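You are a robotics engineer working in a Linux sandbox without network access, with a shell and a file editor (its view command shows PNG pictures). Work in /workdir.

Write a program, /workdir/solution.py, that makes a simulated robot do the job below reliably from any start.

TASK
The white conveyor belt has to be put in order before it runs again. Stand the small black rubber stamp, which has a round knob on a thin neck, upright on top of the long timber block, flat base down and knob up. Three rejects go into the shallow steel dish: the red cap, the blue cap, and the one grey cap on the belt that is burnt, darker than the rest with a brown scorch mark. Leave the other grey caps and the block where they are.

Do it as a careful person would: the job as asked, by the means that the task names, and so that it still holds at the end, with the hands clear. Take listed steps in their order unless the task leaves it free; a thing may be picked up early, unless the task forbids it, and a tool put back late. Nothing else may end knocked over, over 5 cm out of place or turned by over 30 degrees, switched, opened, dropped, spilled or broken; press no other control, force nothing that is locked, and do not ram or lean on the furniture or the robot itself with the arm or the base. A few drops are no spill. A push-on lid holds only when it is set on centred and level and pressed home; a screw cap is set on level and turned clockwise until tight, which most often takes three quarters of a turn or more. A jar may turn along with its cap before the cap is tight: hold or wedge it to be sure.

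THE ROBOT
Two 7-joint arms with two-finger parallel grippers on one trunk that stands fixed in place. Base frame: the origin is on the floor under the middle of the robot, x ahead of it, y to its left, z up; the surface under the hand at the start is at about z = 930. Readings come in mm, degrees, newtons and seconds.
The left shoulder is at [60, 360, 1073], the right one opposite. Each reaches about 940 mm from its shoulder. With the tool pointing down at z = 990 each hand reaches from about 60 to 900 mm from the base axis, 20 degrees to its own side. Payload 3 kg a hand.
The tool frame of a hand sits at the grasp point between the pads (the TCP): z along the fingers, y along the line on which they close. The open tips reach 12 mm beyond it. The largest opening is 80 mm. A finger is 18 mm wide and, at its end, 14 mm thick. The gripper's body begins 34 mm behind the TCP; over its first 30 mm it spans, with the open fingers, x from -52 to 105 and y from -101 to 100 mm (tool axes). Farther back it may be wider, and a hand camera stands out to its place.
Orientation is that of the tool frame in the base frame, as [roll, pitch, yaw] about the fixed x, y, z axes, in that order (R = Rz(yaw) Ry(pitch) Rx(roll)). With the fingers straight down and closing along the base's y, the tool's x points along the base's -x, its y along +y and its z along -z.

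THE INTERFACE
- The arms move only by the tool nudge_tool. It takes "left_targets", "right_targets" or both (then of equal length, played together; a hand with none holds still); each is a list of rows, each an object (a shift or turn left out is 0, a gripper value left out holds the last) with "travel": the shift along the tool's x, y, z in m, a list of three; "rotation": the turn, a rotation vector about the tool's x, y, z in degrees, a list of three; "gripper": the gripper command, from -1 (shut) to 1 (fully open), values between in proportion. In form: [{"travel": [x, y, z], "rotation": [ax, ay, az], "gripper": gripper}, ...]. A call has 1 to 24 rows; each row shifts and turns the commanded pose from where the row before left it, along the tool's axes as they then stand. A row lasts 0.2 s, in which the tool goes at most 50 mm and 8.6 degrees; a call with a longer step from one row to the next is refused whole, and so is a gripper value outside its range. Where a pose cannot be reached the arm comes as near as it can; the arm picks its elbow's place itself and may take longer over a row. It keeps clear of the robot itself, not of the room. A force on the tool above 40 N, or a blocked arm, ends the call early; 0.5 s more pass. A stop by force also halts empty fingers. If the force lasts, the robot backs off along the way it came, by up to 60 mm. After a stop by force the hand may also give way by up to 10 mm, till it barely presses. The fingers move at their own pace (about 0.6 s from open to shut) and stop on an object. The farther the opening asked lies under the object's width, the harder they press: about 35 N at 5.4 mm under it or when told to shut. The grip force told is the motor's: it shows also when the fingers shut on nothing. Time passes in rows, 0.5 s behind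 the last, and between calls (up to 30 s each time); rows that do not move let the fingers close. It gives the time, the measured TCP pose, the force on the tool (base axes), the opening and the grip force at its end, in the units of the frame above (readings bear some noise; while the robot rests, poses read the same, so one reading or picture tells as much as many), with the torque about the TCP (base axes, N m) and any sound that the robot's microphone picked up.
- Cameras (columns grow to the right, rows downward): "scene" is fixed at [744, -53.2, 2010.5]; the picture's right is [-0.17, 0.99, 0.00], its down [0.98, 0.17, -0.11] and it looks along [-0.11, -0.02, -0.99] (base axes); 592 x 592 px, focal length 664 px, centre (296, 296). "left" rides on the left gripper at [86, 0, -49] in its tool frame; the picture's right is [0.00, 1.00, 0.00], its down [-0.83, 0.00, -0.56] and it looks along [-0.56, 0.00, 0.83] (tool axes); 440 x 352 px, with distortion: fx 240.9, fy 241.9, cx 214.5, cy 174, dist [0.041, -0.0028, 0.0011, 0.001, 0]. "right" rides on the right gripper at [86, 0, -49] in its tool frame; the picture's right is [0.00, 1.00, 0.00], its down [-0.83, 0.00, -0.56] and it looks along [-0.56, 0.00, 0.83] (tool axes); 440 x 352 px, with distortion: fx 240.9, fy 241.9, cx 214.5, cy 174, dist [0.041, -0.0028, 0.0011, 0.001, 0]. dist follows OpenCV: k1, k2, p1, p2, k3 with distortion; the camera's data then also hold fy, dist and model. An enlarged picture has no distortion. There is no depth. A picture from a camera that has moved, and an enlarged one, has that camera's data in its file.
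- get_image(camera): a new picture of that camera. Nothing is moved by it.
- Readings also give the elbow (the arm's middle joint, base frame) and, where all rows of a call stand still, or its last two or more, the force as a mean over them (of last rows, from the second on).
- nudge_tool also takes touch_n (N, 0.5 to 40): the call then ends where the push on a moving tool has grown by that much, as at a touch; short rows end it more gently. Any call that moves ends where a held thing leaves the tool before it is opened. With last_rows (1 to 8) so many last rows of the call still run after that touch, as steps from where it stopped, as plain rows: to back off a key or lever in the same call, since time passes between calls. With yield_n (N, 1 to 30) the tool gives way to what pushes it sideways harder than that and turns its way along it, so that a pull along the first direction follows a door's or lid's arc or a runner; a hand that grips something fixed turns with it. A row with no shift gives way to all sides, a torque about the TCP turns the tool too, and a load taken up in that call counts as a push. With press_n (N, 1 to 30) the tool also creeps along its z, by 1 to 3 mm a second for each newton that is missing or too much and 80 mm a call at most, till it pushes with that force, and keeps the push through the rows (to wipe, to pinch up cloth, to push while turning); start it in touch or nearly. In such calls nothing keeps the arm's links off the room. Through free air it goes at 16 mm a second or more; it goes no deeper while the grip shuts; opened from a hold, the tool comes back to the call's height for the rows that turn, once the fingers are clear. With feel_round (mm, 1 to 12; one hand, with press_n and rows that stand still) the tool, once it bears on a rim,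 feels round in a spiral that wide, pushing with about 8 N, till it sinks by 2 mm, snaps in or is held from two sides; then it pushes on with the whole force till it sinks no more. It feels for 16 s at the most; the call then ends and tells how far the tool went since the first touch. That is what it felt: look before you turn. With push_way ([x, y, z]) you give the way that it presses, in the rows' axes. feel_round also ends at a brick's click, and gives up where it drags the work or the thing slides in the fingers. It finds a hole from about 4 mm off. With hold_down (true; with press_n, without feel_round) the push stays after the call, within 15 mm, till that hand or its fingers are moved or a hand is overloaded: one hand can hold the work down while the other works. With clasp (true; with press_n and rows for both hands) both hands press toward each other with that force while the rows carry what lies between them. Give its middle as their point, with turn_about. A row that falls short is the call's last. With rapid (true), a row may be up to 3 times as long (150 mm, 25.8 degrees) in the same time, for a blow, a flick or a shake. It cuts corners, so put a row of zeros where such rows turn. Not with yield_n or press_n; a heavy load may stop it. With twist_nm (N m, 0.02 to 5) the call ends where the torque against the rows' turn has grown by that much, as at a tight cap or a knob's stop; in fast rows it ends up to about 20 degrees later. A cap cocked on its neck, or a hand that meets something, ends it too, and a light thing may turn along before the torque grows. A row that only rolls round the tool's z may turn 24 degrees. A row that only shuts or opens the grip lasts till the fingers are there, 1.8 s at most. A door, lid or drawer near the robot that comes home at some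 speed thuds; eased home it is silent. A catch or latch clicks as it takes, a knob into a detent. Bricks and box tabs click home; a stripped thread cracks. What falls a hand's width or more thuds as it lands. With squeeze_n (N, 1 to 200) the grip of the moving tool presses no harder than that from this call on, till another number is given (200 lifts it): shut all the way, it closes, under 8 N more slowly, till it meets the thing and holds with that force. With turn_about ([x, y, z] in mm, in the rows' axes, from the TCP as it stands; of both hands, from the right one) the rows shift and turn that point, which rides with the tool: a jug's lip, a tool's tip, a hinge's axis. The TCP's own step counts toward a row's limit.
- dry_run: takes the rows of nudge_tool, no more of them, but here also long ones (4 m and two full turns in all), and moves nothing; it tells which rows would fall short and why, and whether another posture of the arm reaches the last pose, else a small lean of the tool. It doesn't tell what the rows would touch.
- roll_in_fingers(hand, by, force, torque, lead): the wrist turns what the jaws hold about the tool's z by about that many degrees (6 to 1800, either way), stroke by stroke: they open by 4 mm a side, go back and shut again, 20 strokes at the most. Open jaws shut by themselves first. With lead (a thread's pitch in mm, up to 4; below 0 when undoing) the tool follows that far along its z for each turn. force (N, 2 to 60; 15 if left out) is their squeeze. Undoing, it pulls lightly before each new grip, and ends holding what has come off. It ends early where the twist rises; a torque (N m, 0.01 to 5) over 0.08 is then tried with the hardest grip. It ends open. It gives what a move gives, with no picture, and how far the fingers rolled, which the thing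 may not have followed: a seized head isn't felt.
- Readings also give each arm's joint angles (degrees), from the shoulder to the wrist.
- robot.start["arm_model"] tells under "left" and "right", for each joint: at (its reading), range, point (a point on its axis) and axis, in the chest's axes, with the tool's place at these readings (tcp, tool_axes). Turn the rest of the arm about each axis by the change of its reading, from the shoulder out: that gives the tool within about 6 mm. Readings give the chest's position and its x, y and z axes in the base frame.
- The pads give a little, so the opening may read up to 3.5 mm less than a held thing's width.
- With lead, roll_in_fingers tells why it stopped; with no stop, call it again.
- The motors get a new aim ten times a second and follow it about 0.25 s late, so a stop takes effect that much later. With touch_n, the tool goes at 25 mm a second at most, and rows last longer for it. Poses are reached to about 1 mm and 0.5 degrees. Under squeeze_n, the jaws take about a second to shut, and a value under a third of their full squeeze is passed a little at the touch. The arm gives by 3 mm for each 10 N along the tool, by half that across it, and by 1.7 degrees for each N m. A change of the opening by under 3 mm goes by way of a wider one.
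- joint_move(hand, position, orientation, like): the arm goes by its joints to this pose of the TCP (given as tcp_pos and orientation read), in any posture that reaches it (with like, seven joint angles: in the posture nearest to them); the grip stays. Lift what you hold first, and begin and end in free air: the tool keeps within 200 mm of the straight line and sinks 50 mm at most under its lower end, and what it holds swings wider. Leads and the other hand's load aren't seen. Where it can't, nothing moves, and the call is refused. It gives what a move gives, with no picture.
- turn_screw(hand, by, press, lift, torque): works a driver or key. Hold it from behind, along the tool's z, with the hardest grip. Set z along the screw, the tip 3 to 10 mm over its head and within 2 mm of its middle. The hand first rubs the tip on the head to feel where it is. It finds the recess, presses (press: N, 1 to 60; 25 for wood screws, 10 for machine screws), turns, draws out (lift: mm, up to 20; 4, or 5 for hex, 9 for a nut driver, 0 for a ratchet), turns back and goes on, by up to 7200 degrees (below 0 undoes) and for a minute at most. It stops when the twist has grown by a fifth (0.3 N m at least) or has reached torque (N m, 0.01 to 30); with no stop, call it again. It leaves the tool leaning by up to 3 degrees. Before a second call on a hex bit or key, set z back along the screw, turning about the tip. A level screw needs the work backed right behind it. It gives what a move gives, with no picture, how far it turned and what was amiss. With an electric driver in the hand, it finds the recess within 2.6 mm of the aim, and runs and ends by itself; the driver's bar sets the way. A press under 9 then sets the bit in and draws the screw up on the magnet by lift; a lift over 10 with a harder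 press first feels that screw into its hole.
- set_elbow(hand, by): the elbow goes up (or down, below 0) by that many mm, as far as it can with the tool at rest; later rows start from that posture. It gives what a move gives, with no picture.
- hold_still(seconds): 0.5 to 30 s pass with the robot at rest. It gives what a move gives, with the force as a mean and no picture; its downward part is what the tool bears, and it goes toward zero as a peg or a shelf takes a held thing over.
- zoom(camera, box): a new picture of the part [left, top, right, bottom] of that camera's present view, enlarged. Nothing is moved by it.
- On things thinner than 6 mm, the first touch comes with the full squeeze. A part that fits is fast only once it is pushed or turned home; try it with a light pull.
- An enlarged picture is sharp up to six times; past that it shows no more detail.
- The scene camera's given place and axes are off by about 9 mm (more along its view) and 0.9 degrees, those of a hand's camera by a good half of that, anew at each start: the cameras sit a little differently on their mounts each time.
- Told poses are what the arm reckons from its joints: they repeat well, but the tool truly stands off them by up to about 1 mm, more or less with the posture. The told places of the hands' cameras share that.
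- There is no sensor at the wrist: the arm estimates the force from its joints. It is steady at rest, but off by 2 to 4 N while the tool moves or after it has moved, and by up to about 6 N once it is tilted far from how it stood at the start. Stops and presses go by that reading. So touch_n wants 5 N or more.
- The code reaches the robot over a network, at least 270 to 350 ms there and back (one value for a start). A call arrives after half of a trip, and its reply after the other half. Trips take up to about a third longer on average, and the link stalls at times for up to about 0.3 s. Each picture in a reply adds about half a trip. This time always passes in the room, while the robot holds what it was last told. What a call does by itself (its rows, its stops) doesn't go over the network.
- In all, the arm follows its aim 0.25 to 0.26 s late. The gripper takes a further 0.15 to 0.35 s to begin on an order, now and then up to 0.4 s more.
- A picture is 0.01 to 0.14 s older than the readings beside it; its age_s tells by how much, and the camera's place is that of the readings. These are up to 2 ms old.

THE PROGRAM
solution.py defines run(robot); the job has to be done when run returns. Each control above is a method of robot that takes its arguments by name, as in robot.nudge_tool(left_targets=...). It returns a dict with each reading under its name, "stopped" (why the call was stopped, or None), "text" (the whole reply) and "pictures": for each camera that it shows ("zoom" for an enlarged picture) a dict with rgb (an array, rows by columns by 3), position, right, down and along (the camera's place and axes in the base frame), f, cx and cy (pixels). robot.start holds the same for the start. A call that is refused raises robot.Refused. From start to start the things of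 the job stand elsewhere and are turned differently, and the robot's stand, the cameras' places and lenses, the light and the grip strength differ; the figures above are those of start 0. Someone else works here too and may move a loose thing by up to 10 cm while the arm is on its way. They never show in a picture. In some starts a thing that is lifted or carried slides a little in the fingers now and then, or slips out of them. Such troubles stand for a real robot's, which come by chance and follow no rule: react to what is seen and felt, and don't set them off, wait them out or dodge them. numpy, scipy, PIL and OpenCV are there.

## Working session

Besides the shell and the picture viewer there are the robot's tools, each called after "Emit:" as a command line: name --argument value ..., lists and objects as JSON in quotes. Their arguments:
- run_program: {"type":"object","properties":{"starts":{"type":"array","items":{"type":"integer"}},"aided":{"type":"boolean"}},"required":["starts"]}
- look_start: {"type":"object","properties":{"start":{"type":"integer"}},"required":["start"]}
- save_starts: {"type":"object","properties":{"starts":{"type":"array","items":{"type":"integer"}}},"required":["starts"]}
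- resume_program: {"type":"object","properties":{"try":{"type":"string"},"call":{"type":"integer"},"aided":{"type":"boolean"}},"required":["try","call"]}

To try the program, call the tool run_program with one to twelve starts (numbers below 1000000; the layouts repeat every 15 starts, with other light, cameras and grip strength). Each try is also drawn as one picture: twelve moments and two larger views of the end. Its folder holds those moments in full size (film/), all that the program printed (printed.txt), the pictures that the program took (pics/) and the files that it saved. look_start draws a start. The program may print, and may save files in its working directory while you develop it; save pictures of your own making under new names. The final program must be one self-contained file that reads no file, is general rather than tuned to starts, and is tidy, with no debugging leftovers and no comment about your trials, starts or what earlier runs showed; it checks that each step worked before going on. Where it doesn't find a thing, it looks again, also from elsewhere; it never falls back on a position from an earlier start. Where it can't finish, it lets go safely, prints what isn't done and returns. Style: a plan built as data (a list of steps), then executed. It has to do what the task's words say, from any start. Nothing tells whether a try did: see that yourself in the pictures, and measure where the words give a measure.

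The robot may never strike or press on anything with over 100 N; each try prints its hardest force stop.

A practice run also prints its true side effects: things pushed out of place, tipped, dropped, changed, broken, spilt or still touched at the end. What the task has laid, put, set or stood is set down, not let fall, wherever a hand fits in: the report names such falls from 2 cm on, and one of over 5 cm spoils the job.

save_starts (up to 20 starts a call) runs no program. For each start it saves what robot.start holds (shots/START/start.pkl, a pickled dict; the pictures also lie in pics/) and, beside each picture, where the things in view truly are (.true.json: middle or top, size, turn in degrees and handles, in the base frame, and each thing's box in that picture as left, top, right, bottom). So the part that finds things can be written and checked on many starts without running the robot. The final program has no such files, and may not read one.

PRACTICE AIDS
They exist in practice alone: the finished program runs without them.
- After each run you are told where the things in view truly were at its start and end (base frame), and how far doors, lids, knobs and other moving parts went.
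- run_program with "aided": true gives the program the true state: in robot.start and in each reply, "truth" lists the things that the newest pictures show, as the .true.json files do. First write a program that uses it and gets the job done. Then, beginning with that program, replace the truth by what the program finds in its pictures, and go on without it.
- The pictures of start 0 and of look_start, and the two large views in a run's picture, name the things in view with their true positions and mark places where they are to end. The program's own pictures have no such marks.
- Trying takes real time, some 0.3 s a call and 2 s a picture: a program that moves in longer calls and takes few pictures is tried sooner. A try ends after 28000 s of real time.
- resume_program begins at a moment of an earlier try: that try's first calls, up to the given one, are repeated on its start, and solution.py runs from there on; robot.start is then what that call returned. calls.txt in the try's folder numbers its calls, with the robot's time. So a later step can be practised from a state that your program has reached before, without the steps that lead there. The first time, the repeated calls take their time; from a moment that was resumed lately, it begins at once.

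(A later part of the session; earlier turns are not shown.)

```bash
cd /workdir/dev; cat build.py; cat p1_geometry.py p2_world.py
```

```text
import re,sys,glob
parts=sorted(glob.glob('/workdir/dev/p[0-9]_*.py'))
text=''.join(re.sub(r'^from p\d_\w+ import \*\n','',open(p).read()) for p in parts)
if len(sys.argv)>1: text+='\n\n'+open(sys.argv[1]).read()
open('/workdir/solution.py','w').write(text); compile(text,'s','exec'); print(len(text.splitlines()),'lines')
"""Tidy the conveyor: stand the stamp on the block and put the three reject caps into the dish.

Lengths are in mm and poses are 4x4 matrices in the base frame, unless a name says otherwise.
"""
import warnings
from contextlib import suppress
from dataclasses import dataclass, replace
from itertools import chain, islice, product

import cv2
import numpy as np
from scipy.optimize import least_squares
from scipy.spatial.transform import Rotation

HANDS = ("left", "right")
X, Y, Z = np.eye(3)

BELT_Z = 930.0
GUARD_HEIGHT, RAIL_HEIGHT = 135.0, 30.0
BLOCK_SIZE = np.array([280.0, 70.0, 90.0])
BLOCK_TOP = BELT_Z + BLOCK_SIZE[2]
CAP_RADIUS, CAP_MOUTH, CAP_HEIGHT = 19.5, 10.5, 23.0
DISH_RADIUS, DISH_HEIGHT, DISH_FLARE = 74.0, 42.0, 17.0
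DISH_PROFILE = ((0.0, 45.0), (11.0, 66.0), (26.0, 70.0), (42.0, 75.0))
DISH_FLOOR_RADIUS, DISH_FLOOR = 63.5, BELT_Z + 15.0
STAMP_BASE = np.array([62.0, 30.0, 20.0])
STAMP_PROFILE = ((20.0, 8.5), (36.0, 7.0), (58.0, 15.0), (70.5, 14.7), (78.0, 9.0))
KNOB_HEIGHT, KNOB_RADIUS = 63.0, 15.0
FULL_OPENING = 80.0


# ---------------------------------------------------------------- geometry

def unit(v):
    v = np.asarray(v, float)
    return v / np.linalg.norm(v, axis=-1, keepdims=True)


def shift(v):
    v = np.asarray(v, float)
    pose = np.tile(np.eye(4), v.shape[:-1] + (1, 1))
    pose[..., :3, 3] = v
    return pose


def turn(axis, degrees):
    vector = np.radians(np.asarray(degrees, float))[..., None] * unit(axis)
    pose = np.tile(np.eye(4), vector.shape[:-1] + (1, 1))
    matrices = Rotation.from_rotvec(vector.reshape(-1, 3)).as_matrix()
    pose[..., :3, :3] = matrices.reshape(vector.shape[:-1] + (3, 3))
    return pose


def apply(pose, points):
    """Points (n, 3) carried by one pose or by a stack of poses."""
    return points @ np.swapaxes(pose[..., :3, :3], -1, -2) + pose[..., None, :3, 3]


def rotation_vector(matrix):
    return Rotation.from_matrix(matrix[..., :3, :3]).as_rotvec(degrees=True)


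def bearing(v):
    return np.degrees(np.arctan2(v[..., 1], v[..., 0]))


def gap(a, b):
    """Distance and angle between two poses."""
    return np.linalg.norm(a[:3, 3] - b[:3, 3]), np.linalg.norm(rotation_vector(a[:3, :3].T @ b[:3, :3]))


def twist(pose):
    """A pose's turn about the vertical, once it has toppled back to level by the shortest way."""
    return np.degrees(np.arctan2(pose[1, 0] - pose[0, 1], pose[0, 0] + pose[1, 1]))


def partway(a, b, shares):
    """Poses at these shares of the straight way from a to b."""
    poses = shift(a[:3, 3] + np.outer(shares, b[:3, 3] - a[:3, 3]))
    spin = rotation_vector(a[:3, :3].T @ b[:3, :3])
    poses[:, :3, :3] = a[:3, :3] @ Rotation.from_rotvec(np.outer(shares, spin), degrees=True).as_matrix()
    return poses


def between(a, b, step_mm, step_degrees):
    """Poses, a step apart, on the straight way from a (left out) to b."""
    distance, angle = gap(a, b)
    count = max(1, int(np.ceil(max(distance / step_mm, angle / step_degrees))))
    return partway(a, b, np.arange(1, count + 1) / count)


def grid(*values):
    """All combinations of the values, one array for each."""
    return [a.ravel() for a in np.meshgrid(*[np.asarray(v, float) for v in values], indexing="ij")]


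def corners(low, high):
    return np.array(list(product(*zip(low, high))), float)


def box_skin(low, high, step):
    """Points spread over the faces of a box."""
    axes = [np.linspace(a, b, int(np.ceil((b - a) / step)) + 1) for a, b in zip(low, high)]
    points = np.column_stack(grid(*axes))
    return points[(np.isclose(points, low) | np.isclose(points, high)).any(axis=1)]


def ring(radius, z, count=24):
    angle = np.arange(count) * 2 * np.pi / count
    return np.column_stack([radius * np.cos(angle), radius * np.sin(angle), np.full(count, z)])


def balls(points, radius=0.0):
    points = np.asarray(points, float)
    return np.column_stack([points, np.broadcast_to(radius, len(points))])


def carry(pose, spheres):
    """Spheres (n, 4) carried by one pose or by a stack of poses."""
    centres = apply(pose, spheres[:, :3])
    return np.concatenate([centres, np.broadcast_to(spheres[:, 3:], centres.shape[:-1] + (1,))], axis=-1)


def lowest(spheres):
    return (spheres[..., 2] - spheres[..., 3]).min(axis=-1)


def box_distance(points, low, high):
    over = np.maximum(np.asarray(low) - points, points - np.asarray(high))
    return np.linalg.norm(np.maximum(over, 0), axis=-1) + np.minimum(over.max(axis=-1), 0)


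# ---------------------------------------------------------------- the robot's body

DOWN = turn(X, 180)
HAND_BOXES = (((-14, -96, -104), (14, 96, -40), 6.0),
              ((-50, -15, -78), (-20, 15, -45), 2.0),
              ((30, -3, -95), (70, 3, -78), 4.0),
              ((-22, -85, -142), (22, 92, -118), 8.0))
HAND_BALLS = np.vstack([balls(box_skin(low, high, 15), radius) for low, high, radius in HAND_BOXES]
                       + [balls([[94, -4, -66], [94, 4, -66]], 19.0), balls(ring(38, -116, 12), 7.0),
                          balls([[0, 0, z] for z in (-150, -180, -210, -230)], 46.0)])
WRIST_BALL = balls([[0, 0, -210]], 110.0)


def finger_boxes(opening):
    half = opening / 2
    boxes = [((-9, half, -8), (9, half + 14, 12)), ((-10, half + 7, -21), (10, half + 21, -8)),
             ((-10, half + 12, -34), (10, half + 26, -21))]
    return boxes + [((x0, -y1, z0), (x1, -y0, z1)) for (x0, y0, z0), (x1, y1, z1) in boxes]


def finger_balls(opening):
    return balls(np.vstack([box_skin(low, high, 10) for low, high in finger_boxes(opening)]))


class Arm:
    """Kinematics of one arm, from the model that the robot tells."""

    def __init__(self, hand, start):
        model = start["arm_model"][hand]
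        chest = shift(start["chest position"])
        chest[:3, :3] = np.array(start["chest axes"]).T
        self.side = 1.0 if hand == "left" else -1.0
        self.home = np.array(model["at"])
        self.low, self.high = np.array(model["range"]).T
        self.points = apply(chest, np.array(model["point"]))
        self.axes = unit(np.array(model["axis"]) @ chest[:3, :3].T)
        tool = shift(model["tcp"])
        tool[:3, :3] = Rotation.from_matrix(np.array(model["tool_axes"]).T).as_matrix()
        self.tool = chest @ tool
        self.shoulder, wrist = self.points[1], self.points[5]
        self.span = np.linalg.norm(self.points[3] - self.shoulder) + np.linalg.norm(wrist - self.points[3])
        seen_from_tool = apply(np.linalg.inv(self.tool), wrist[None])[0]
        self.wrist_aside, self.wrist_behind = np.hypot(*seen_from_tool[:2]), -seen_from_tool[2]

    def forward(self, joints):
        """Tool poses, and the joints' points and axes, for a stack of joint angles."""
        frame = np.tile(np.eye(4), (len(joints), 1, 1))
        points, axes = [], []
        for point, axis, angle in zip(self.points, self.axes, (joints - self.home).T):
            points.append(frame[:, :3, :3] @ point + frame[:, :3, 3])
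            axes.append(frame[:, :3, :3] @ axis)
            step = turn(axis, angle)
            step[:, :3, 3] = point - step[:, :3, :3] @ point
            frame = frame @ step
        return frame @ self.tool, np.stack(points, 1), np.stack(axes, 1)

    def slack(self, poses):
        """How much farther the arm could stretch than these tool poses ask."""
        to_wrist = poses[..., :3, 3] - self.wrist_behind * poses[..., :3, 2] - self.shoulder
        along = (to_wrist * poses[..., :3, 2]).sum(-1)
        aside = np.sqrt(np.maximum((to_wrist ** 2).sum(-1) - along ** 2, 0))
        return self.span - np.hypot(along, aside - self.wrist_aside)

    def wrist_freedom(self, poses):
        """About how many degrees the last joint has left when the arm stretches out to these tool poses."""
        roll = self.side * bearing(apply(np.linalg.inv(poses), self.shoulder[None])[..., 0, :])
        return (self.high[6] - self.low[6]) / 2 - np.abs((roll - (self.low[6] + self.high[6]) / 2 + 180) % 360 - 180)

    def seed(self, poses):
        """An elbow-up posture that faces each pose, with the last joint turned its way."""
        away = poses[:, :3, 3] - self.shoulder
        joints = np.tile([0.0, 25, 0, 85, 0, 65, 0], (len(poses), 1))
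        joints[:, 0] = bearing(away) * np.sign(self.axes[0, 2])
        tools, _, axes = self.forward(joints)
        wanted = poses[:, :3, 0] + np.cross(np.cross(poses[:, :3, 2], tools[:, :3, 2]), poses[:, :3, 0])
        spin = np.degrees(np.arctan2((np.cross(tools[:, :3, 0], wanted) * axes[:, 6]).sum(1),
                                     (tools[:, :3, 0] * wanted).sum(1)))
        middle = (self.low[6] + self.high[6]) / 2
        joints[:, 6] = (spin - middle + 180) % 360 - 180 + middle
        return joints

    def solve(self, poses, joints=None, rounds=60):
        """Joint angles for a stack of poses, and which of them are reached."""
        joints = self.seed(poses) if joints is None else np.array(np.broadcast_to(joints, (len(poses), 7)))
        lever = 200.0
        for _ in range(rounds):
            tools, points, axes = self.forward(joints)
            spin = rotation_vector(poses[:, :3, :3] @ np.swapaxes(tools[:, :3, :3], 1, 2))
            error = np.hstack([poses[:, :3, 3] - tools[:, :3, 3], lever * np.radians(spin)])
            size = np.linalg.norm(error, axis=1)
            if size.max(initial=0) < 0.05:
                break
            rows = np.concatenate([np.cross(axes, tools[:, None, :3, 3] - points), lever * axes], axis=2)
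            damping = (4.0 + 12.0 * size)[:, None, None] * np.eye(6)
            step = rows @ np.linalg.solve(np.swapaxes(rows, 1, 2) @ rows + damping, error[..., None])
            joints = np.clip(joints + np.clip(np.degrees(step[..., 0]), -20, 20), self.low + 2, self.high - 2)
        return joints, size < 0.5

    def freedom(self, joints):
        """Degrees left before the first joint meets its stop."""
        return np.minimum(joints - self.low, self.high - joints).min(axis=-1)

    def link_balls(self, joints):
        """Spheres that cover the arm from the shoulder to the wrist."""
        _, points, axes = self.forward(joints)
        shoulder, upper, elbow, wrist = points[:, 1], points[:, 2], points[:, 3], points[:, 5]
        along = axes[:, 4] * np.sign(((wrist - elbow) * axes[:, 4]).sum(1, keepdims=True))
        parts = [(shoulder + (upper - shoulder) * share, 66) for share in (0.0, 0.25, 0.5, 0.75, 1.0)]
        parts += [(elbow + axes[:, 3] * aside, 66) for aside in (-45, 45)]
        parts += [(wrist - along * back, 60) for back in (260, 320, 380)]
        parts += [(wrist - along * back + axes[:, 5] * aside, 64)
                  for back in (0, 65, 130, 195) for aside in (-60, 0, 60)]
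        return np.stack([balls(centres, radius) for centres, radius in parts], axis=1)
from p1_geometry import *


# ---------------------------------------------------------------- the things on the belt

def bevelled(low, high, bevel):
    return np.vstack([corners(np.add(low, bevel * (1 - axis)), np.subtract(high, bevel * (1 - axis)))
                      for axis in np.eye(3)])


BLOCK_BOX = (BLOCK_SIZE * [-0.5, -0.5, 0], BLOCK_SIZE * [0.5, 0.5, 1])
BASE_BOX = (STAMP_BASE * [-0.5, -0.5, 0], STAMP_BASE * [0.5, 0.5, 1])
STAMP_RINGS = [ring(radius, z, 16) for z, radius in STAMP_PROFILE]

# Each shape is a list of convex parts, given by their corner points.
SHAPES = {
    "block": [bevelled(*BLOCK_BOX, 1.5)],
    "stamp": [bevelled(BASE_BOX[0] + 4 * Z, BASE_BOX[1], 2.0), corners((-29, -13, 0), (29, 13, 4)),
              np.vstack(STAMP_RINGS[:2]), np.vstack(STAMP_RINGS[1:])],
    "cap": [np.vstack([ring(19.1, -5.0), ring(19.1, -3.0)]), np.vstack([ring(14.5, -3.0), ring(13.0, 11.0)])],
    "dish": [np.vstack([ring(radius, z, int(0.6 * radius)) for z, radius in DISH_PROFILE])],
}

# The ways in which a shape can rest on a level surface.
RESTS = {
    "block": {"flat": np.eye(4)},
    "stamp": {"lying": shift([0, 27, 15]) @ turn(X, 90),
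              "standing": np.eye(4),
              "propped": shift([-33, 0, 31]) @ turn(Y, 106)},
    "cap": {"flat": shift(11.3 * Z)},
    "dish": {"flat": np.eye(4)},
}


def stamp_distance(points):
    heights, radii = np.array(STAMP_PROFILE).T
    aside = np.hypot(points[..., 0], points[..., 1]) - np.interp(points[..., 2], heights, radii)
    section = np.stack([aside, points[..., 2]], axis=-1)
    return np.minimum(box_distance(points, *BASE_BOX), box_distance(section, (-99, heights[0]), (0, heights[-1])))


def cap_distance(points):
    section = np.stack([np.hypot(points[..., 0], points[..., 1]), points[..., 2]], axis=-1)
    return np.minimum(box_distance(section, (-99, -12), (CAP_RADIUS, 0)), box_distance(section, (-99, 0), (15, 13)))


def dish_distance(points):
    section = np.stack([np.hypot(points[..., 0], points[..., 1]) - DISH_FLOOR_RADIUS, points[..., 2]], axis=-1)
    wall = np.array([DISH_RADIUS - DISH_FLOOR_RADIUS, DISH_HEIGHT])
    share = np.clip(section @ wall / (wall @ wall), 0, 1)
    return np.linalg.norm(section - share[..., None] * wall, axis=-1) - 2


DISTANCES = {"block": lambda points: box_distance(points, *BLOCK_BOX), "stamp": stamp_distance,
             "cap": cap_distance, "dish": dish_distance}
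SPREAD = {"block": (145.0, 90.0), "stamp": (85.0, 80.0), "cap": (20.0, 15.0), "dish": (76.0, 42.0)}
HEEDED = 60.0
REJECTS = ("red cap", "blue cap", "burnt cap")


def shape_of(name):
    return name.split()[-1]


@dataclass
class Thing:
    shape: str
    pose: np.ndarray
    rest: str = "flat"
    floor: float = BELT_Z
    quality: float = 0.0
    outline: np.ndarray = None

    @property
    def place(self):
        return self.pose[:3, 3]

    def distance(self, points):
        return DISTANCES[self.shape]((points - self.place) @ self.pose[:3, :3])


def apart(a, b):
    return np.linalg.norm(a.place - b.place)


class World:
    """What is known of the belt and of the things on it."""

    def __init__(self):
        self.things = {}
        self.greys = []
        self.dish_home = None
        self.low, self.high = np.array([300.0, -900.0]), np.array([1400.0, 600.0])

    def inside(self, places):
        """How far places lie within the belt's edges."""
        x, y = places[..., 0], places[..., 1]
        return np.min([x - self.low[0], self.high[0] - x, y - self.low[1], self.high[1] - y], axis=0)

    def in_dish(self, place):
        dish = self.things.get("dish")
        return dish is not None and np.linalg.norm((place - dish.place)[:2]) < DISH_FLOOR_RADIUS

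    def caps_in_dish(self):
        return [name for name in REJECTS if name in self.things and self.in_dish(self.things[name].place)]

    def hidden(self, points, eyes, margin=2.0):
        """Whether the block stands between each point and its eye."""
        points, eyes = np.broadcast_arrays(points, eyes)
        if "block" not in self.things:
            return np.zeros(len(points), bool)
        way = points[:, None] + unit(eyes - points)[:, None] * np.arange(4 * margin, 300, 5)[:, None]
        return self.things["block"].distance(way).min(axis=1) < margin

    def clearance(self, spheres, skip=(), floor_slack=0.0, guard=GUARD_HEIGHT):
        """The least gap between each set of spheres (..., n, 4) and all that stands about.

        Whatever lies beyond the belt's edges counts as a guard of the given height. The gap to the
        belt itself is told as floor_slack wider than it is.
        """
        (x, y, z, radii), inside = spheres.reshape(-1, 4).T, self.inside(spheres).ravel()
        least = np.minimum(z - BELT_Z + floor_slack, np.maximum(inside, z - BELT_Z - guard)) - radii
        for thing in [thing for name, thing in self.things.items() if name not in skip] + self.greys:
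            (width, height), place = SPREAD[thing.shape], thing.place
            near = np.flatnonzero(np.abs(y - place[1]) - radii < width + HEEDED)
            beyond = np.maximum(np.abs(x[near] - place[0]) - width, z[near] - place[2] - height)
            near = near[beyond - radii[near] < HEEDED]
            gaps = thing.distance(np.column_stack([x[near], y[near], z[near]])) - radii[near]
            least[near] = np.minimum(least[near], gaps)
        return least.reshape(spheres.shape[:-1]).min(axis=-1)
```

```bash
cd /workdir/dev; cat p3_vision.py
```

```text
from p2_world import *


# ---------------------------------------------------------------- seeing

MOUNT_DOUBT = {"scene": np.array([9, 9, 14, 0.9, 0.9, 0.9]), "left": np.array([5, 5, 5, 0.5, 0.5, 0.5]),
               "right": np.array([5, 5, 5, 0.5, 0.5, 0.5])}
LEAST_GREY, LEAST_GREY_AGAIN, LEAST_DISH, LEAST_DISH_AGAIN = 0.55, 0.45, 0.33, 0.16
LEAST_QUALITY, DOUBTFUL_STAMP = {"block": 0.4, "stamp": 0.71, "cap": 0.5}, 0.5
DARKNESSES = {"stamp": (1.0, 0.7, 0.48), "grey cap": (1.0, 0.8)}
SEAM_WIDTH, LABEL_WIDTH = 7.0, 18.0
BLOB_AREAS = {"block": (4000, 90000), "stamp": (900, 9000), "cap": (450, 3600)}


def sample(image, pixels):
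    pixels = pixels.astype(np.float32)
    return cv2.remap(image, pixels[..., 0], pixels[..., 1], cv2.INTER_LINEAR)


def grown(mask, pixels):
    size = 2 * max(1, int(round(pixels))) + 1
    return cv2.dilate(mask.astype(np.uint8), cv2.getStructuringElement(cv2.MORPH_ELLIPSE, (size, size))) > 0


def closed(mask, pixels):
    return ~grown(~grown(mask, pixels), pixels)


def summit(score):
    """The row and column of a map's highest point, finer than its grid."""
    patch = np.pad(score, 3)
    row, column = np.unravel_index(score.argmax(), score.shape)
    weight = np.maximum(patch[row:row + 7, column:column + 7] - 0.9 * score.max(), 0) + 1e-9
    return [row, column] + np.array([weight.sum(axis=1), weight.sum(axis=0)]) @ np.arange(-3, 4) / weight.sum()


def hull_distance(corner_points, points):
    """Signed distance of plane points from the convex hull of the corner points."""
    hull = corner_points[cv2.convexHull(corner_points.astype(np.float32), returnPoints=False)[:, 0]]
    edges = np.roll(hull, -1, axis=0) - hull
    normals = np.column_stack([edges[:, 1], -edges[:, 0]]) / (np.linalg.norm(edges, axis=1, keepdims=True) + 1e-12)
    return (points @ normals.T - (hull * normals).sum(1)).max(axis=1)


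class View:
    """One picture, free of distortion and balanced to the belt's white, with its camera."""

    def __init__(self, camera, picture, mount, robot_balls, finger_parts):
        self.camera = camera
        self.robot_balls, self.finger_parts = robot_balls, finger_parts
        self.told = shift(picture["position"])
        axes = np.column_stack([picture["right"], picture["down"], picture["along"]])
        self.told[:3, :3] = Rotation.from_matrix(axes).as_matrix()
        self.focal = np.array([picture["f"], picture.get("fy", picture["f"])], float)
        self.centre = np.array([picture["cx"], picture["cy"]]) - 0.5
        self.rgb = np.asarray(picture["rgb"], np.float32)
        self.framed = np.ones(self.rgb.shape[:2], np.float32)
        if picture.get("dist") is not None:
            lens = np.array([[self.focal[0], 0, self.centre[0]], [0, self.focal[1], self.centre[1]], [0, 0, 1]])
            self.rgb, self.framed = (cv2.undistort(image, lens, np.array(picture["dist"], float))
                                     for image in (self.rgb, self.framed))
        self.framed[[0, -1]] = self.framed[:, [0, -1]] = 0
        self.set_mount(mount)
        self.mask_robot()
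        self.balance()

    def set_mount(self, mount):
        error = shift(mount[:3])
        error[:3, :3] = Rotation.from_rotvec(mount[3:], degrees=True).as_matrix()
        self.pose = self.told @ error
        self.eye = self.pose[:3, 3]

    def local(self, points):
        return (points - self.eye) @ self.pose[:3, :3]

    def project(self, points):
        local = self.local(points)
        return local[..., :2] / np.maximum(local[..., 2:], 5.0) * self.focal + self.centre

    def scale(self, point):
        """Pixels for each mm at this point."""
        return self.focal[0] / max(self.local(point)[2], 20.0)

    def ground(self, pixels, z):
        """Where the pixels' rays meet the level z."""
        flat = (np.asarray(pixels, float) - self.centre) / self.focal
        rays = np.concatenate([flat, np.ones(flat.shape[:-1] + (1,))], axis=-1) @ self.pose[:3, :3].T
        return self.eye + rays * (z - self.eye[2]) / np.minimum(rays[..., 2:], -1e-3)

    def paint(self, parts):
        mask = np.zeros(self.framed.shape, np.uint8)
        for part in parts:
            pixels = np.clip(self.project(part), -5000, 5000)
            cv2.fillConvexPoly(mask, cv2.convexHull(np.round(pixels * 8).astype(np.int32)), 1, shift=3)
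        return mask > 0

    def silhouette(self, thing):
        return self.paint([apply(thing.pose, part) for part in SHAPES[thing.shape]])

    def mask_robot(self):
        covered = (self.paint(self.finger_parts) | (self.framed < 0.99)).astype(np.uint8)
        local = self.local(self.robot_balls[:, :3])
        ahead = local[:, 2] > self.robot_balls[:, 3] + 40
        radii = (self.robot_balls[ahead, 3] + 10) * self.focal[0] / local[ahead, 2]
        for pixel, radius in zip(self.project(self.robot_balls[ahead, :3]), radii):
            if np.abs(pixel).max() < 20000:
                cv2.circle(covered, (int(pixel[0]), int(pixel[1])), int(radius), 1, -1)
        self.free = covered == 0

    def balance(self):
        rows, columns = np.nonzero(self.free[::3, ::3])
        pixels = np.column_stack([columns, rows]) * 3
        places = self.ground(pixels, BELT_Z)
        ahead = (np.abs(places[:, 0] - 820) < 330) & (np.abs(places[:, 1] + 80) < 480)
        colours = self.rgb[::3, ::3][rows, columns]
        colours = colours[ahead] if ahead.sum() > 300 else colours
        pale = colours[colours.min(axis=1) >= np.percentile(colours.min(axis=1), 60)] if len(colours) else [[255] * 3]
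        white = np.maximum(np.median(pale, axis=0), 20).astype(np.float32)
        self.colour = cv2.GaussianBlur(self.rgb, (0, 0), 0.6) / white

    def cue(self, name, darkness=1.0):
        """The pixels that may belong to a kind of thing, and a map that rises across its edge."""
        red, green, blue = np.moveaxis(self.colour, 2, 0)
        light, chroma = self.colour.mean(axis=2), np.ptp(self.colour, axis=2)
        reddish = (red - np.maximum(green, blue)) / (red + 0.15)
        if name == "red cap":
            return reddish > 0.33, red - green
        if name == "blue cap":
            return (blue - red) / (blue + 0.15) > 0.3, blue - red
        if name == "block":
            warm = (red - blue) / (red + blue + 0.1)
            return (warm > 0.15) & (warm < 0.6) & (reddish < 0.3), red - blue
        if name == "stamp":
            return (self.colour.max(axis=2) < 0.36 * darkness) & (chroma < 0.1), -self.colour.max(axis=2)
        return (light < 0.6 * darkness) & (chroma < 0.16), -light

    def sees(self, points, world=None):
        """Which of the points lie in plain view; given the world, those behind its block do not."""
        free = sample(self.free.astype(np.float32), self.project(points)[None])[0] > 0.99
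        free &= self.local(points)[:, 2] > 20
        return free if world is None else free & ~world.hidden(points, self.eye)

    def masks(self, name, world, last):
        """Ways to cut a kind of thing out of the picture.

        A dark thing may merge with its shadow or with the belt's dark seam, so it is cut out at several shades, within
        the belt's edges, and round its last known place. Gaps are closed for the sake of the stamp's white label.
        """
        masks = [self.cue(name, darkness)[0] for darkness in DARKNESSES.get(name, [1.0])]
        if name in DARKNESSES:
            regions = [world.inside(self.ground(np.dstack(np.indices(self.free.shape)[::-1]), BELT_Z)) > SEAM_WIDTH]
            if last and self.sees(last.place[None])[0]:
                regions.append(grown(self.silhouette(last), 3 * self.scale(last.place)))
                masks += [mask & regions[-1] for mask in masks[:2]]
            span = LABEL_WIDTH / 2 * self.scale(self.ground(self.centre, BELT_Z)) if name == "stamp" else 1
            masks += [closed(masks[0] & region & self.free, span) for region in regions]
        return masks

    def blobs(self, name, z, masks):
        """The masks' patches that are of the right size for a kind of thing at the level z."""
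        least, most = BLOB_AREAS[shape_of(name)]
        for mask in masks:
            mask = cv2.morphologyEx((mask & self.free).astype(np.uint8), cv2.MORPH_CLOSE, np.ones((3, 3), np.uint8))
            for contour in cv2.findContours(mask, cv2.RETR_EXTERNAL, cv2.CHAIN_APPROX_NONE)[0]:
                if len(contour) < 14:
                    continue
                blob = cv2.drawContours(np.zeros_like(mask), [contour], 0, 1, -1) > 0
                middle = np.argwhere(blob).mean(axis=0)[::-1]
                place = self.ground(middle, z)
                if least < blob.sum() * unit(self.local(place))[2] / self.scale(place) ** 2 < most:
                    yield blob, middle

    def crossings(self, mask, steps, z, cover):
        """Short lines of pixels that run outward across a mask's border, without those where something covers it."""
        contour = np.vstack(cv2.findContours(mask.astype(np.uint8), cv2.RETR_EXTERNAL, cv2.CHAIN_APPROX_NONE)[0])
        contour = contour[np.linspace(0, len(contour) - 1, min(len(contour), 120)).astype(int)].astype(float)
        soft = cv2.GaussianBlur(mask.astype(np.float32), (0, 0), 1.5)
        outward = -np.dstack([sample(cv2.Sobel(soft, -1, *way), contour) for way in ((1, 0), (0, 1))])
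        lines = contour + steps[:, None] * outward / (np.linalg.norm(outward, axis=2, keepdims=True) + 1e-6)
        return lines[self.sees(self.ground(lines[:, -1], z), cover)]

    def outline(self, name, lines):
        """The rays of the points at which lines of pixels leave a thing."""
        fall = np.maximum(-np.diff(sample(self.cue(name)[1], lines), axis=1), 0)[..., None] ** 3 + 1e-12
        edge = (fall * (lines[:, 1:] + lines[:, :-1]) / 2).sum(axis=1) / fall.sum(axis=1)
        return (edge - self.centre) / self.focal

    def misfit(self, shape, pose, outline):
        """How far the edge points lie outside the shape's silhouette, in mm."""
        parts = [self.local(apply(pose, part)) for part in SHAPES[shape]]
        flat = [part[:, :2] / np.maximum(part[:, 2:], 5.0) for part in parts]
        return np.min([hull_distance(part, outline) for part in flat], axis=0) * parts[0][:, 2].mean()

    def fit(self, shape, outline, pose_of, guesses, rounds=25):
        """The pose, among those that pose_of makes from numbers, whose silhouette suits the outline."""
        def errors(numbers):
            return self.misfit(shape, pose_of(numbers), outline)

        guesses = sorted(guesses, key=lambda numbers: np.abs(errors(numbers)).mean())[:3]
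        rough = [least_squares(errors, guess, loss="soft_l1", f_scale=3, max_nfev=rounds) for guess in guesses]
        best = min(rough, key=lambda result: result.cost)
        return pose_of(least_squares(errors, best.x, loss="cauchy", max_nfev=rounds).x)

    def rate(self, name, thing, blob, cover):
        """How well a fitted thing explains a blob, from 0 to 1."""
        points, scale = apply(thing.pose, np.vstack(SHAPES[thing.shape])), self.scale(thing.place)
        model, margin = self.silhouette(thing), max(2 * scale, 2.0)
        if not (model & blob).any():
            return 0.0
        lines = self.crossings(model, np.array([-margin, margin + 1]), points[:, 2].mean(), cover)
        if len(lines) < 12:
            return 0.0
        crisp = (np.diff(sample(self.cue(name)[1], lines), axis=1) < -0.07).mean()
        snug = (np.abs(self.misfit(thing.shape, thing.pose, thing.outline)) < max(1.5, 0.8 / scale)).mean()
        filled = (model & self.free & grown(blob, margin)).sum() / (model & self.free).sum()
        spilt = (blob & ~grown(model, margin)).sum() / blob.sum()
        shown = self.sees(points, cover).mean()
        return float(filled * (1 - spilt) * (0.3 + 0.7 * crisp) * (0.5 + 0.5 * snug) * min(1.0, 0.15 + shown))

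    def candidates(self, name, world, last):
        """The things fitted to all blobs on the belt that may be of this kind, the likeliest first."""
        shape, block = shape_of(name), world.things.get("block")
        cover = None if name == "block" or block is None else world
        tall = {"block": 60.0, "stamp": 18.0, "cap": 11.0}[shape]
        turns = {"block": np.arange(0, 180, 20), "stamp": np.arange(0, 360, 20), "cap": [0]}[shape]
        found = []
        for blob, middle in self.blobs(name, BELT_Z + tall, self.masks(name, world, last)):
            levels = [BELT_Z]
            if cover and block.distance(self.ground(middle, BLOCK_TOP + tall)) < 50:
                levels.append(BLOCK_TOP)
            if world.in_dish(self.ground(middle, DISH_FLOOR + tall)):
                levels = [DISH_FLOOR]
            for level, (rest, resting) in product(levels, RESTS[shape].items()):
                place = self.ground(middle, level + tall + 12 * (rest == "standing"))
                lines = self.crossings(blob, np.linspace(-2.0, 3.5, 12), level + tall, cover)
                if len(lines) < 12 or world.inside(place) < -20 or unit(self.eye - place)[2] < 0.25:
                    continue
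                outline = self.outline(name, lines)
                pose = self.fit(shape, outline, lambda v: shift([v[0], v[1], level]) @ turn(Z, sum(v[2:])) @ resting,
                                [np.r_[place[:2], angle][:2 if shape == "cap" else 3] for angle in turns])
                thing = Thing(shape, pose, rest, level, outline=outline)
                foot = apply(pose @ np.linalg.inv(resting), Z[None])[0]
                if not cover or (block.distance(foot) < 3) == (level == BLOCK_TOP):
                    thing.quality = self.rate(name, thing, blob, cover)
                    found.append(thing)
        return sorted(found, key=lambda thing: -thing.quality)

    def find(self, name, world):
        """All things of this kind that the picture shows; a doubtful stamp is cut free of what it touches."""
        found, least, distinct = self.candidates(name, world, world.things.get(name)), LEAST_QUALITY[shape_of(name)], []
        if name == "stamp" and found and DOUBTFUL_STAMP < found[0].quality <= least:
            found = self.candidates(name, world, found[0])
        for thing in found:
            if thing.quality > least and all(apart(thing, other) > 25 for other in distinct):
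                distinct.append(thing)
        return distinct

    def from_above(self, image, low, high, z, step):
        """The image as if seen from straight above at the level z; rows run along x, columns along y."""
        xs, ys = np.arange(low[0], high[0], step), np.arange(low[1], high[1], step)
        points = np.column_stack(grid(xs, ys, [z])).reshape(len(xs), len(ys), 3)
        pixels = self.project(points)
        seen = (sample(self.free.astype(np.float32), pixels) > 0.99) & (self.local(points)[..., 2] > 20)
        return sample(image, pixels), seen

    def circle_scores(self, light, low, high, z, radius, step):
        """For each centre, how much of a circle at the level z is darker inside than outside, from -1 to 1."""
        light, seen = self.from_above(light, low, high, z, step)
        light = cv2.GaussianBlur(light, (0, 0), 0.8)
        slope = cv2.Sobel(light, -1, 0, 1) + 1j * cv2.Sobel(light, -1, 1, 0)
        edges = slope / np.sqrt(np.abs(slope) ** 2 + 0.25 ** 2) * ~grown(~seen, 2)
        offsets = np.arange(-45, 46) * step
        spot = offsets[:, None] + 1j * offsets[None] + 1e-9
        circle = np.exp(-0.5 * ((np.abs(spot) - radius) / (0.75 * step)) ** 2)
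        kernel = circle / circle.sum() * spot / np.abs(spot)
        return sum(cv2.filter2D(part(edges).astype(np.float32), -1, part(kernel).astype(np.float32))
                   for part in (np.real, np.imag))

    def find_dish(self, world, step=2.0):
        """The dish, known by the dark wall between the circles of its rim and its floor; its turn cannot be seen."""
        light, low = self.colour.mean(axis=2), world.low - 60
        score = (self.circle_scores(light, low, world.high, BELT_Z + DISH_HEIGHT - 1, DISH_RADIUS, step)
                 - self.circle_scores(light, low, world.high, DISH_FLOOR, DISH_FLOOR_RADIUS, step)) / 2
        score *= world.inside(low + step * np.dstack(np.indices(score.shape))) > 30
        last = world.things.get("dish")
        pose = shift([*(low + step * summit(score)), BELT_Z]) @ turn(Z, twist(last.pose) if last else 0.0)
        dish = Thing("dish", pose, quality=float(score.max()))
        return [dish] if dish.quality > (LEAST_DISH_AGAIN if last and apart(last, dish) < 12 else LEAST_DISH) else []

    def find_grey_in_dish(self, world):
        """A grey cap on the dish's shiny floor, known by the dark circles of its flange and its mouth."""
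        light, middle = np.log(self.colour.mean(axis=2) + 0.05), world.things["dish"].place[:2]
        low, high = middle - 75, middle + 74.5
        score = (self.circle_scores(light, low, high, DISH_FLOOR + 6, CAP_RADIUS, 1.0)
                 + self.circle_scores(light, low, high, DISH_FLOOR + CAP_HEIGHT - 1, CAP_MOUTH, 1.0)) / 2
        coloured = (self.cue("red cap")[0] | self.cue("blue cap")[0]).astype(np.float32)
        score[cv2.blur(self.from_above(coloured, low, high, DISH_FLOOR + 12, 1.0)[0], (25, 25)) > 0.4] = 0
        score[np.hypot(*np.mgrid[-75:75, -75:75]) > DISH_FLOOR_RADIUS - 12] = 0
        cap = Thing("cap", shift([*(low + summit(score)), DISH_FLOOR]) @ RESTS["cap"]["flat"], floor=DISH_FLOOR,
                    quality=float(score.max()))
        expected = world.in_dish(world.things["burnt cap"].place)
        return [cap] if cap.quality > (LEAST_GREY_AGAIN if expected else LEAST_GREY) else []

    def belies(self, block):
        """Whether the picture shows that the block no longer stands in this place."""
        scale = self.scale(block.place)
        model, wood = self.silhouette(block), self.cue("block")[0]
        bare = model & ~grown(wood, 5 * scale)
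        strayed = wood & grown(model, 60 * scale) & ~grown(model, 5 * scale)
        return ((bare | strayed) & self.free).sum() / scale ** 2 > 600

    def shade(self, cap):
        return self.colour[self.silhouette(cap)].mean()

    def scorch(self, cap):
        """The brown area on a cap, in square mm."""
        red, green, blue = np.moveaxis(self.colour, 2, 0)
        brown = (red - green > 0.035 + 0.12 * red) & (red - blue > 0.05 + 0.2 * red) & (red < 0.6) & (green > 0.4 * red)
        return (brown & self.silhouette(cap) & self.free).sum() / self.scale(cap.place) ** 2


def calibrate(sightings, things, mounts):
    """Fit the cameras' mounts and the things' places to all sightings at once."""
    names, cameras = sorted(things), sorted(mounts)
    doubt = np.concatenate([MOUNT_DOUBT[camera] for camera in cameras] + [[60.0, 60.0, 20.0]] * len(names))
    first = 6 * len(cameras)

    def unpack(numbers):
        values = numbers * doubt
        moves = values[first:].reshape(-1, 3)
        poses = {name: shift(things[name].place + [dx, dy, 0]) @ turn(Z, angle)
                 @ shift(-things[name].place) @ things[name].pose for name, (dx, dy, angle) in zip(names, moves)}
        return dict(zip(cameras, values[:first].reshape(-1, 6))), poses

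    def errors(numbers, softness):
        fitted, poses = unpack(numbers)
        parts = [numbers]
        for view, name, thing in sightings:
            view.set_mount(fitted[view.camera])
            off = view.misfit(thing.shape, poses[name], thing.outline)
            weight = np.sqrt((24 if name == "block" else 8) / len(off))
            parts.append(weight * np.sign(off) * softness * np.sqrt(np.log1p((off / softness) ** 2)))
        return np.concatenate(parts)

    numbers = np.r_[np.concatenate([mounts[camera] for camera in cameras]), np.zeros(len(doubt) - first)] / doubt
    for softness in (12.0, 3.0, 1.0):
        numbers = least_squares(errors, numbers, args=(softness,), max_nfev=8).x
    errors(numbers, 1.0)
    return unpack(numbers)


def belt_edges(views, world, step=3.0):
    """The belt's extent: walking out from the things, where the plain white ends."""
    low, high = np.array([200.0, -1000.0]), np.array([1500.0, 800.0])
    things = list(world.things.values()) + world.greys
    white = seen = 0.0
    for view in views:
        plain = (view.colour.mean(axis=2) > 0.62) & (np.ptp(view.colour, axis=2) < 0.12)
        bare = ~grown(np.any([view.silhouette(thing) for thing in things], axis=0), 6)
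        maps, visible = view.from_above(np.dstack([plain & bare, bare]).astype(np.float32), low, high, BELT_Z, step)
        white, seen = white + maps[..., 0] * visible, seen + maps[..., 1] * visible
    start = ((np.mean([thing.place[:2] for thing in things], axis=0) - low) / step).astype(int)
    edges = np.empty((2, 2))
    for axis, half in ((0, 160), (1, 90)):
        band = np.arange(max(start[1 - axis] - half, 0), min(start[1 - axis] + half, seen.shape[1 - axis]))
        count = seen.take(band, 1 - axis).sum(axis=1 - axis)
        share = white.take(band, 1 - axis).sum(axis=1 - axis) / np.maximum(count, 1)
        ends = np.flatnonzero((share < 0.25) & (count > 25))
        before, after = ends[ends < start[axis]], ends[ends > start[axis]]
        edges[:, axis] = before.max(initial=0), after.min(initial=len(share))
    return low + step * edges[0], low + step * edges[1]


def grey_caps(views, world):
    """The grey caps on the belt that two pictures agree on or one shows well, the darkest first."""
    found = [(cap, view) for view in views for cap in view.find("grey cap", world)
             if world.inside(cap.place) > 25 and cap.floor == BELT_Z
             and all(thing.distance(cap.place[None])[0] > 12 for thing in world.things.values())]
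    found.sort(key=lambda pair: pair[0].quality * unit(pair[0].place - pair[1].eye)[2])
    caps = []
    while found:
        alike = [np.linalg.norm(cap.place - found[0][0].place) < 25 for cap, _ in found]
        group = [pair for pair, same in zip(found, alike) if same]
        found = [pair for pair, same in zip(found, alike) if not same]
        if sum(cap.quality for cap, _ in group) > 0.85:
            caps.append((np.median([view.shade(cap) for cap, view in group]), group[0][0]))
    return [cap for _, cap in sorted(caps, key=lambda pair: pair[0])]
```

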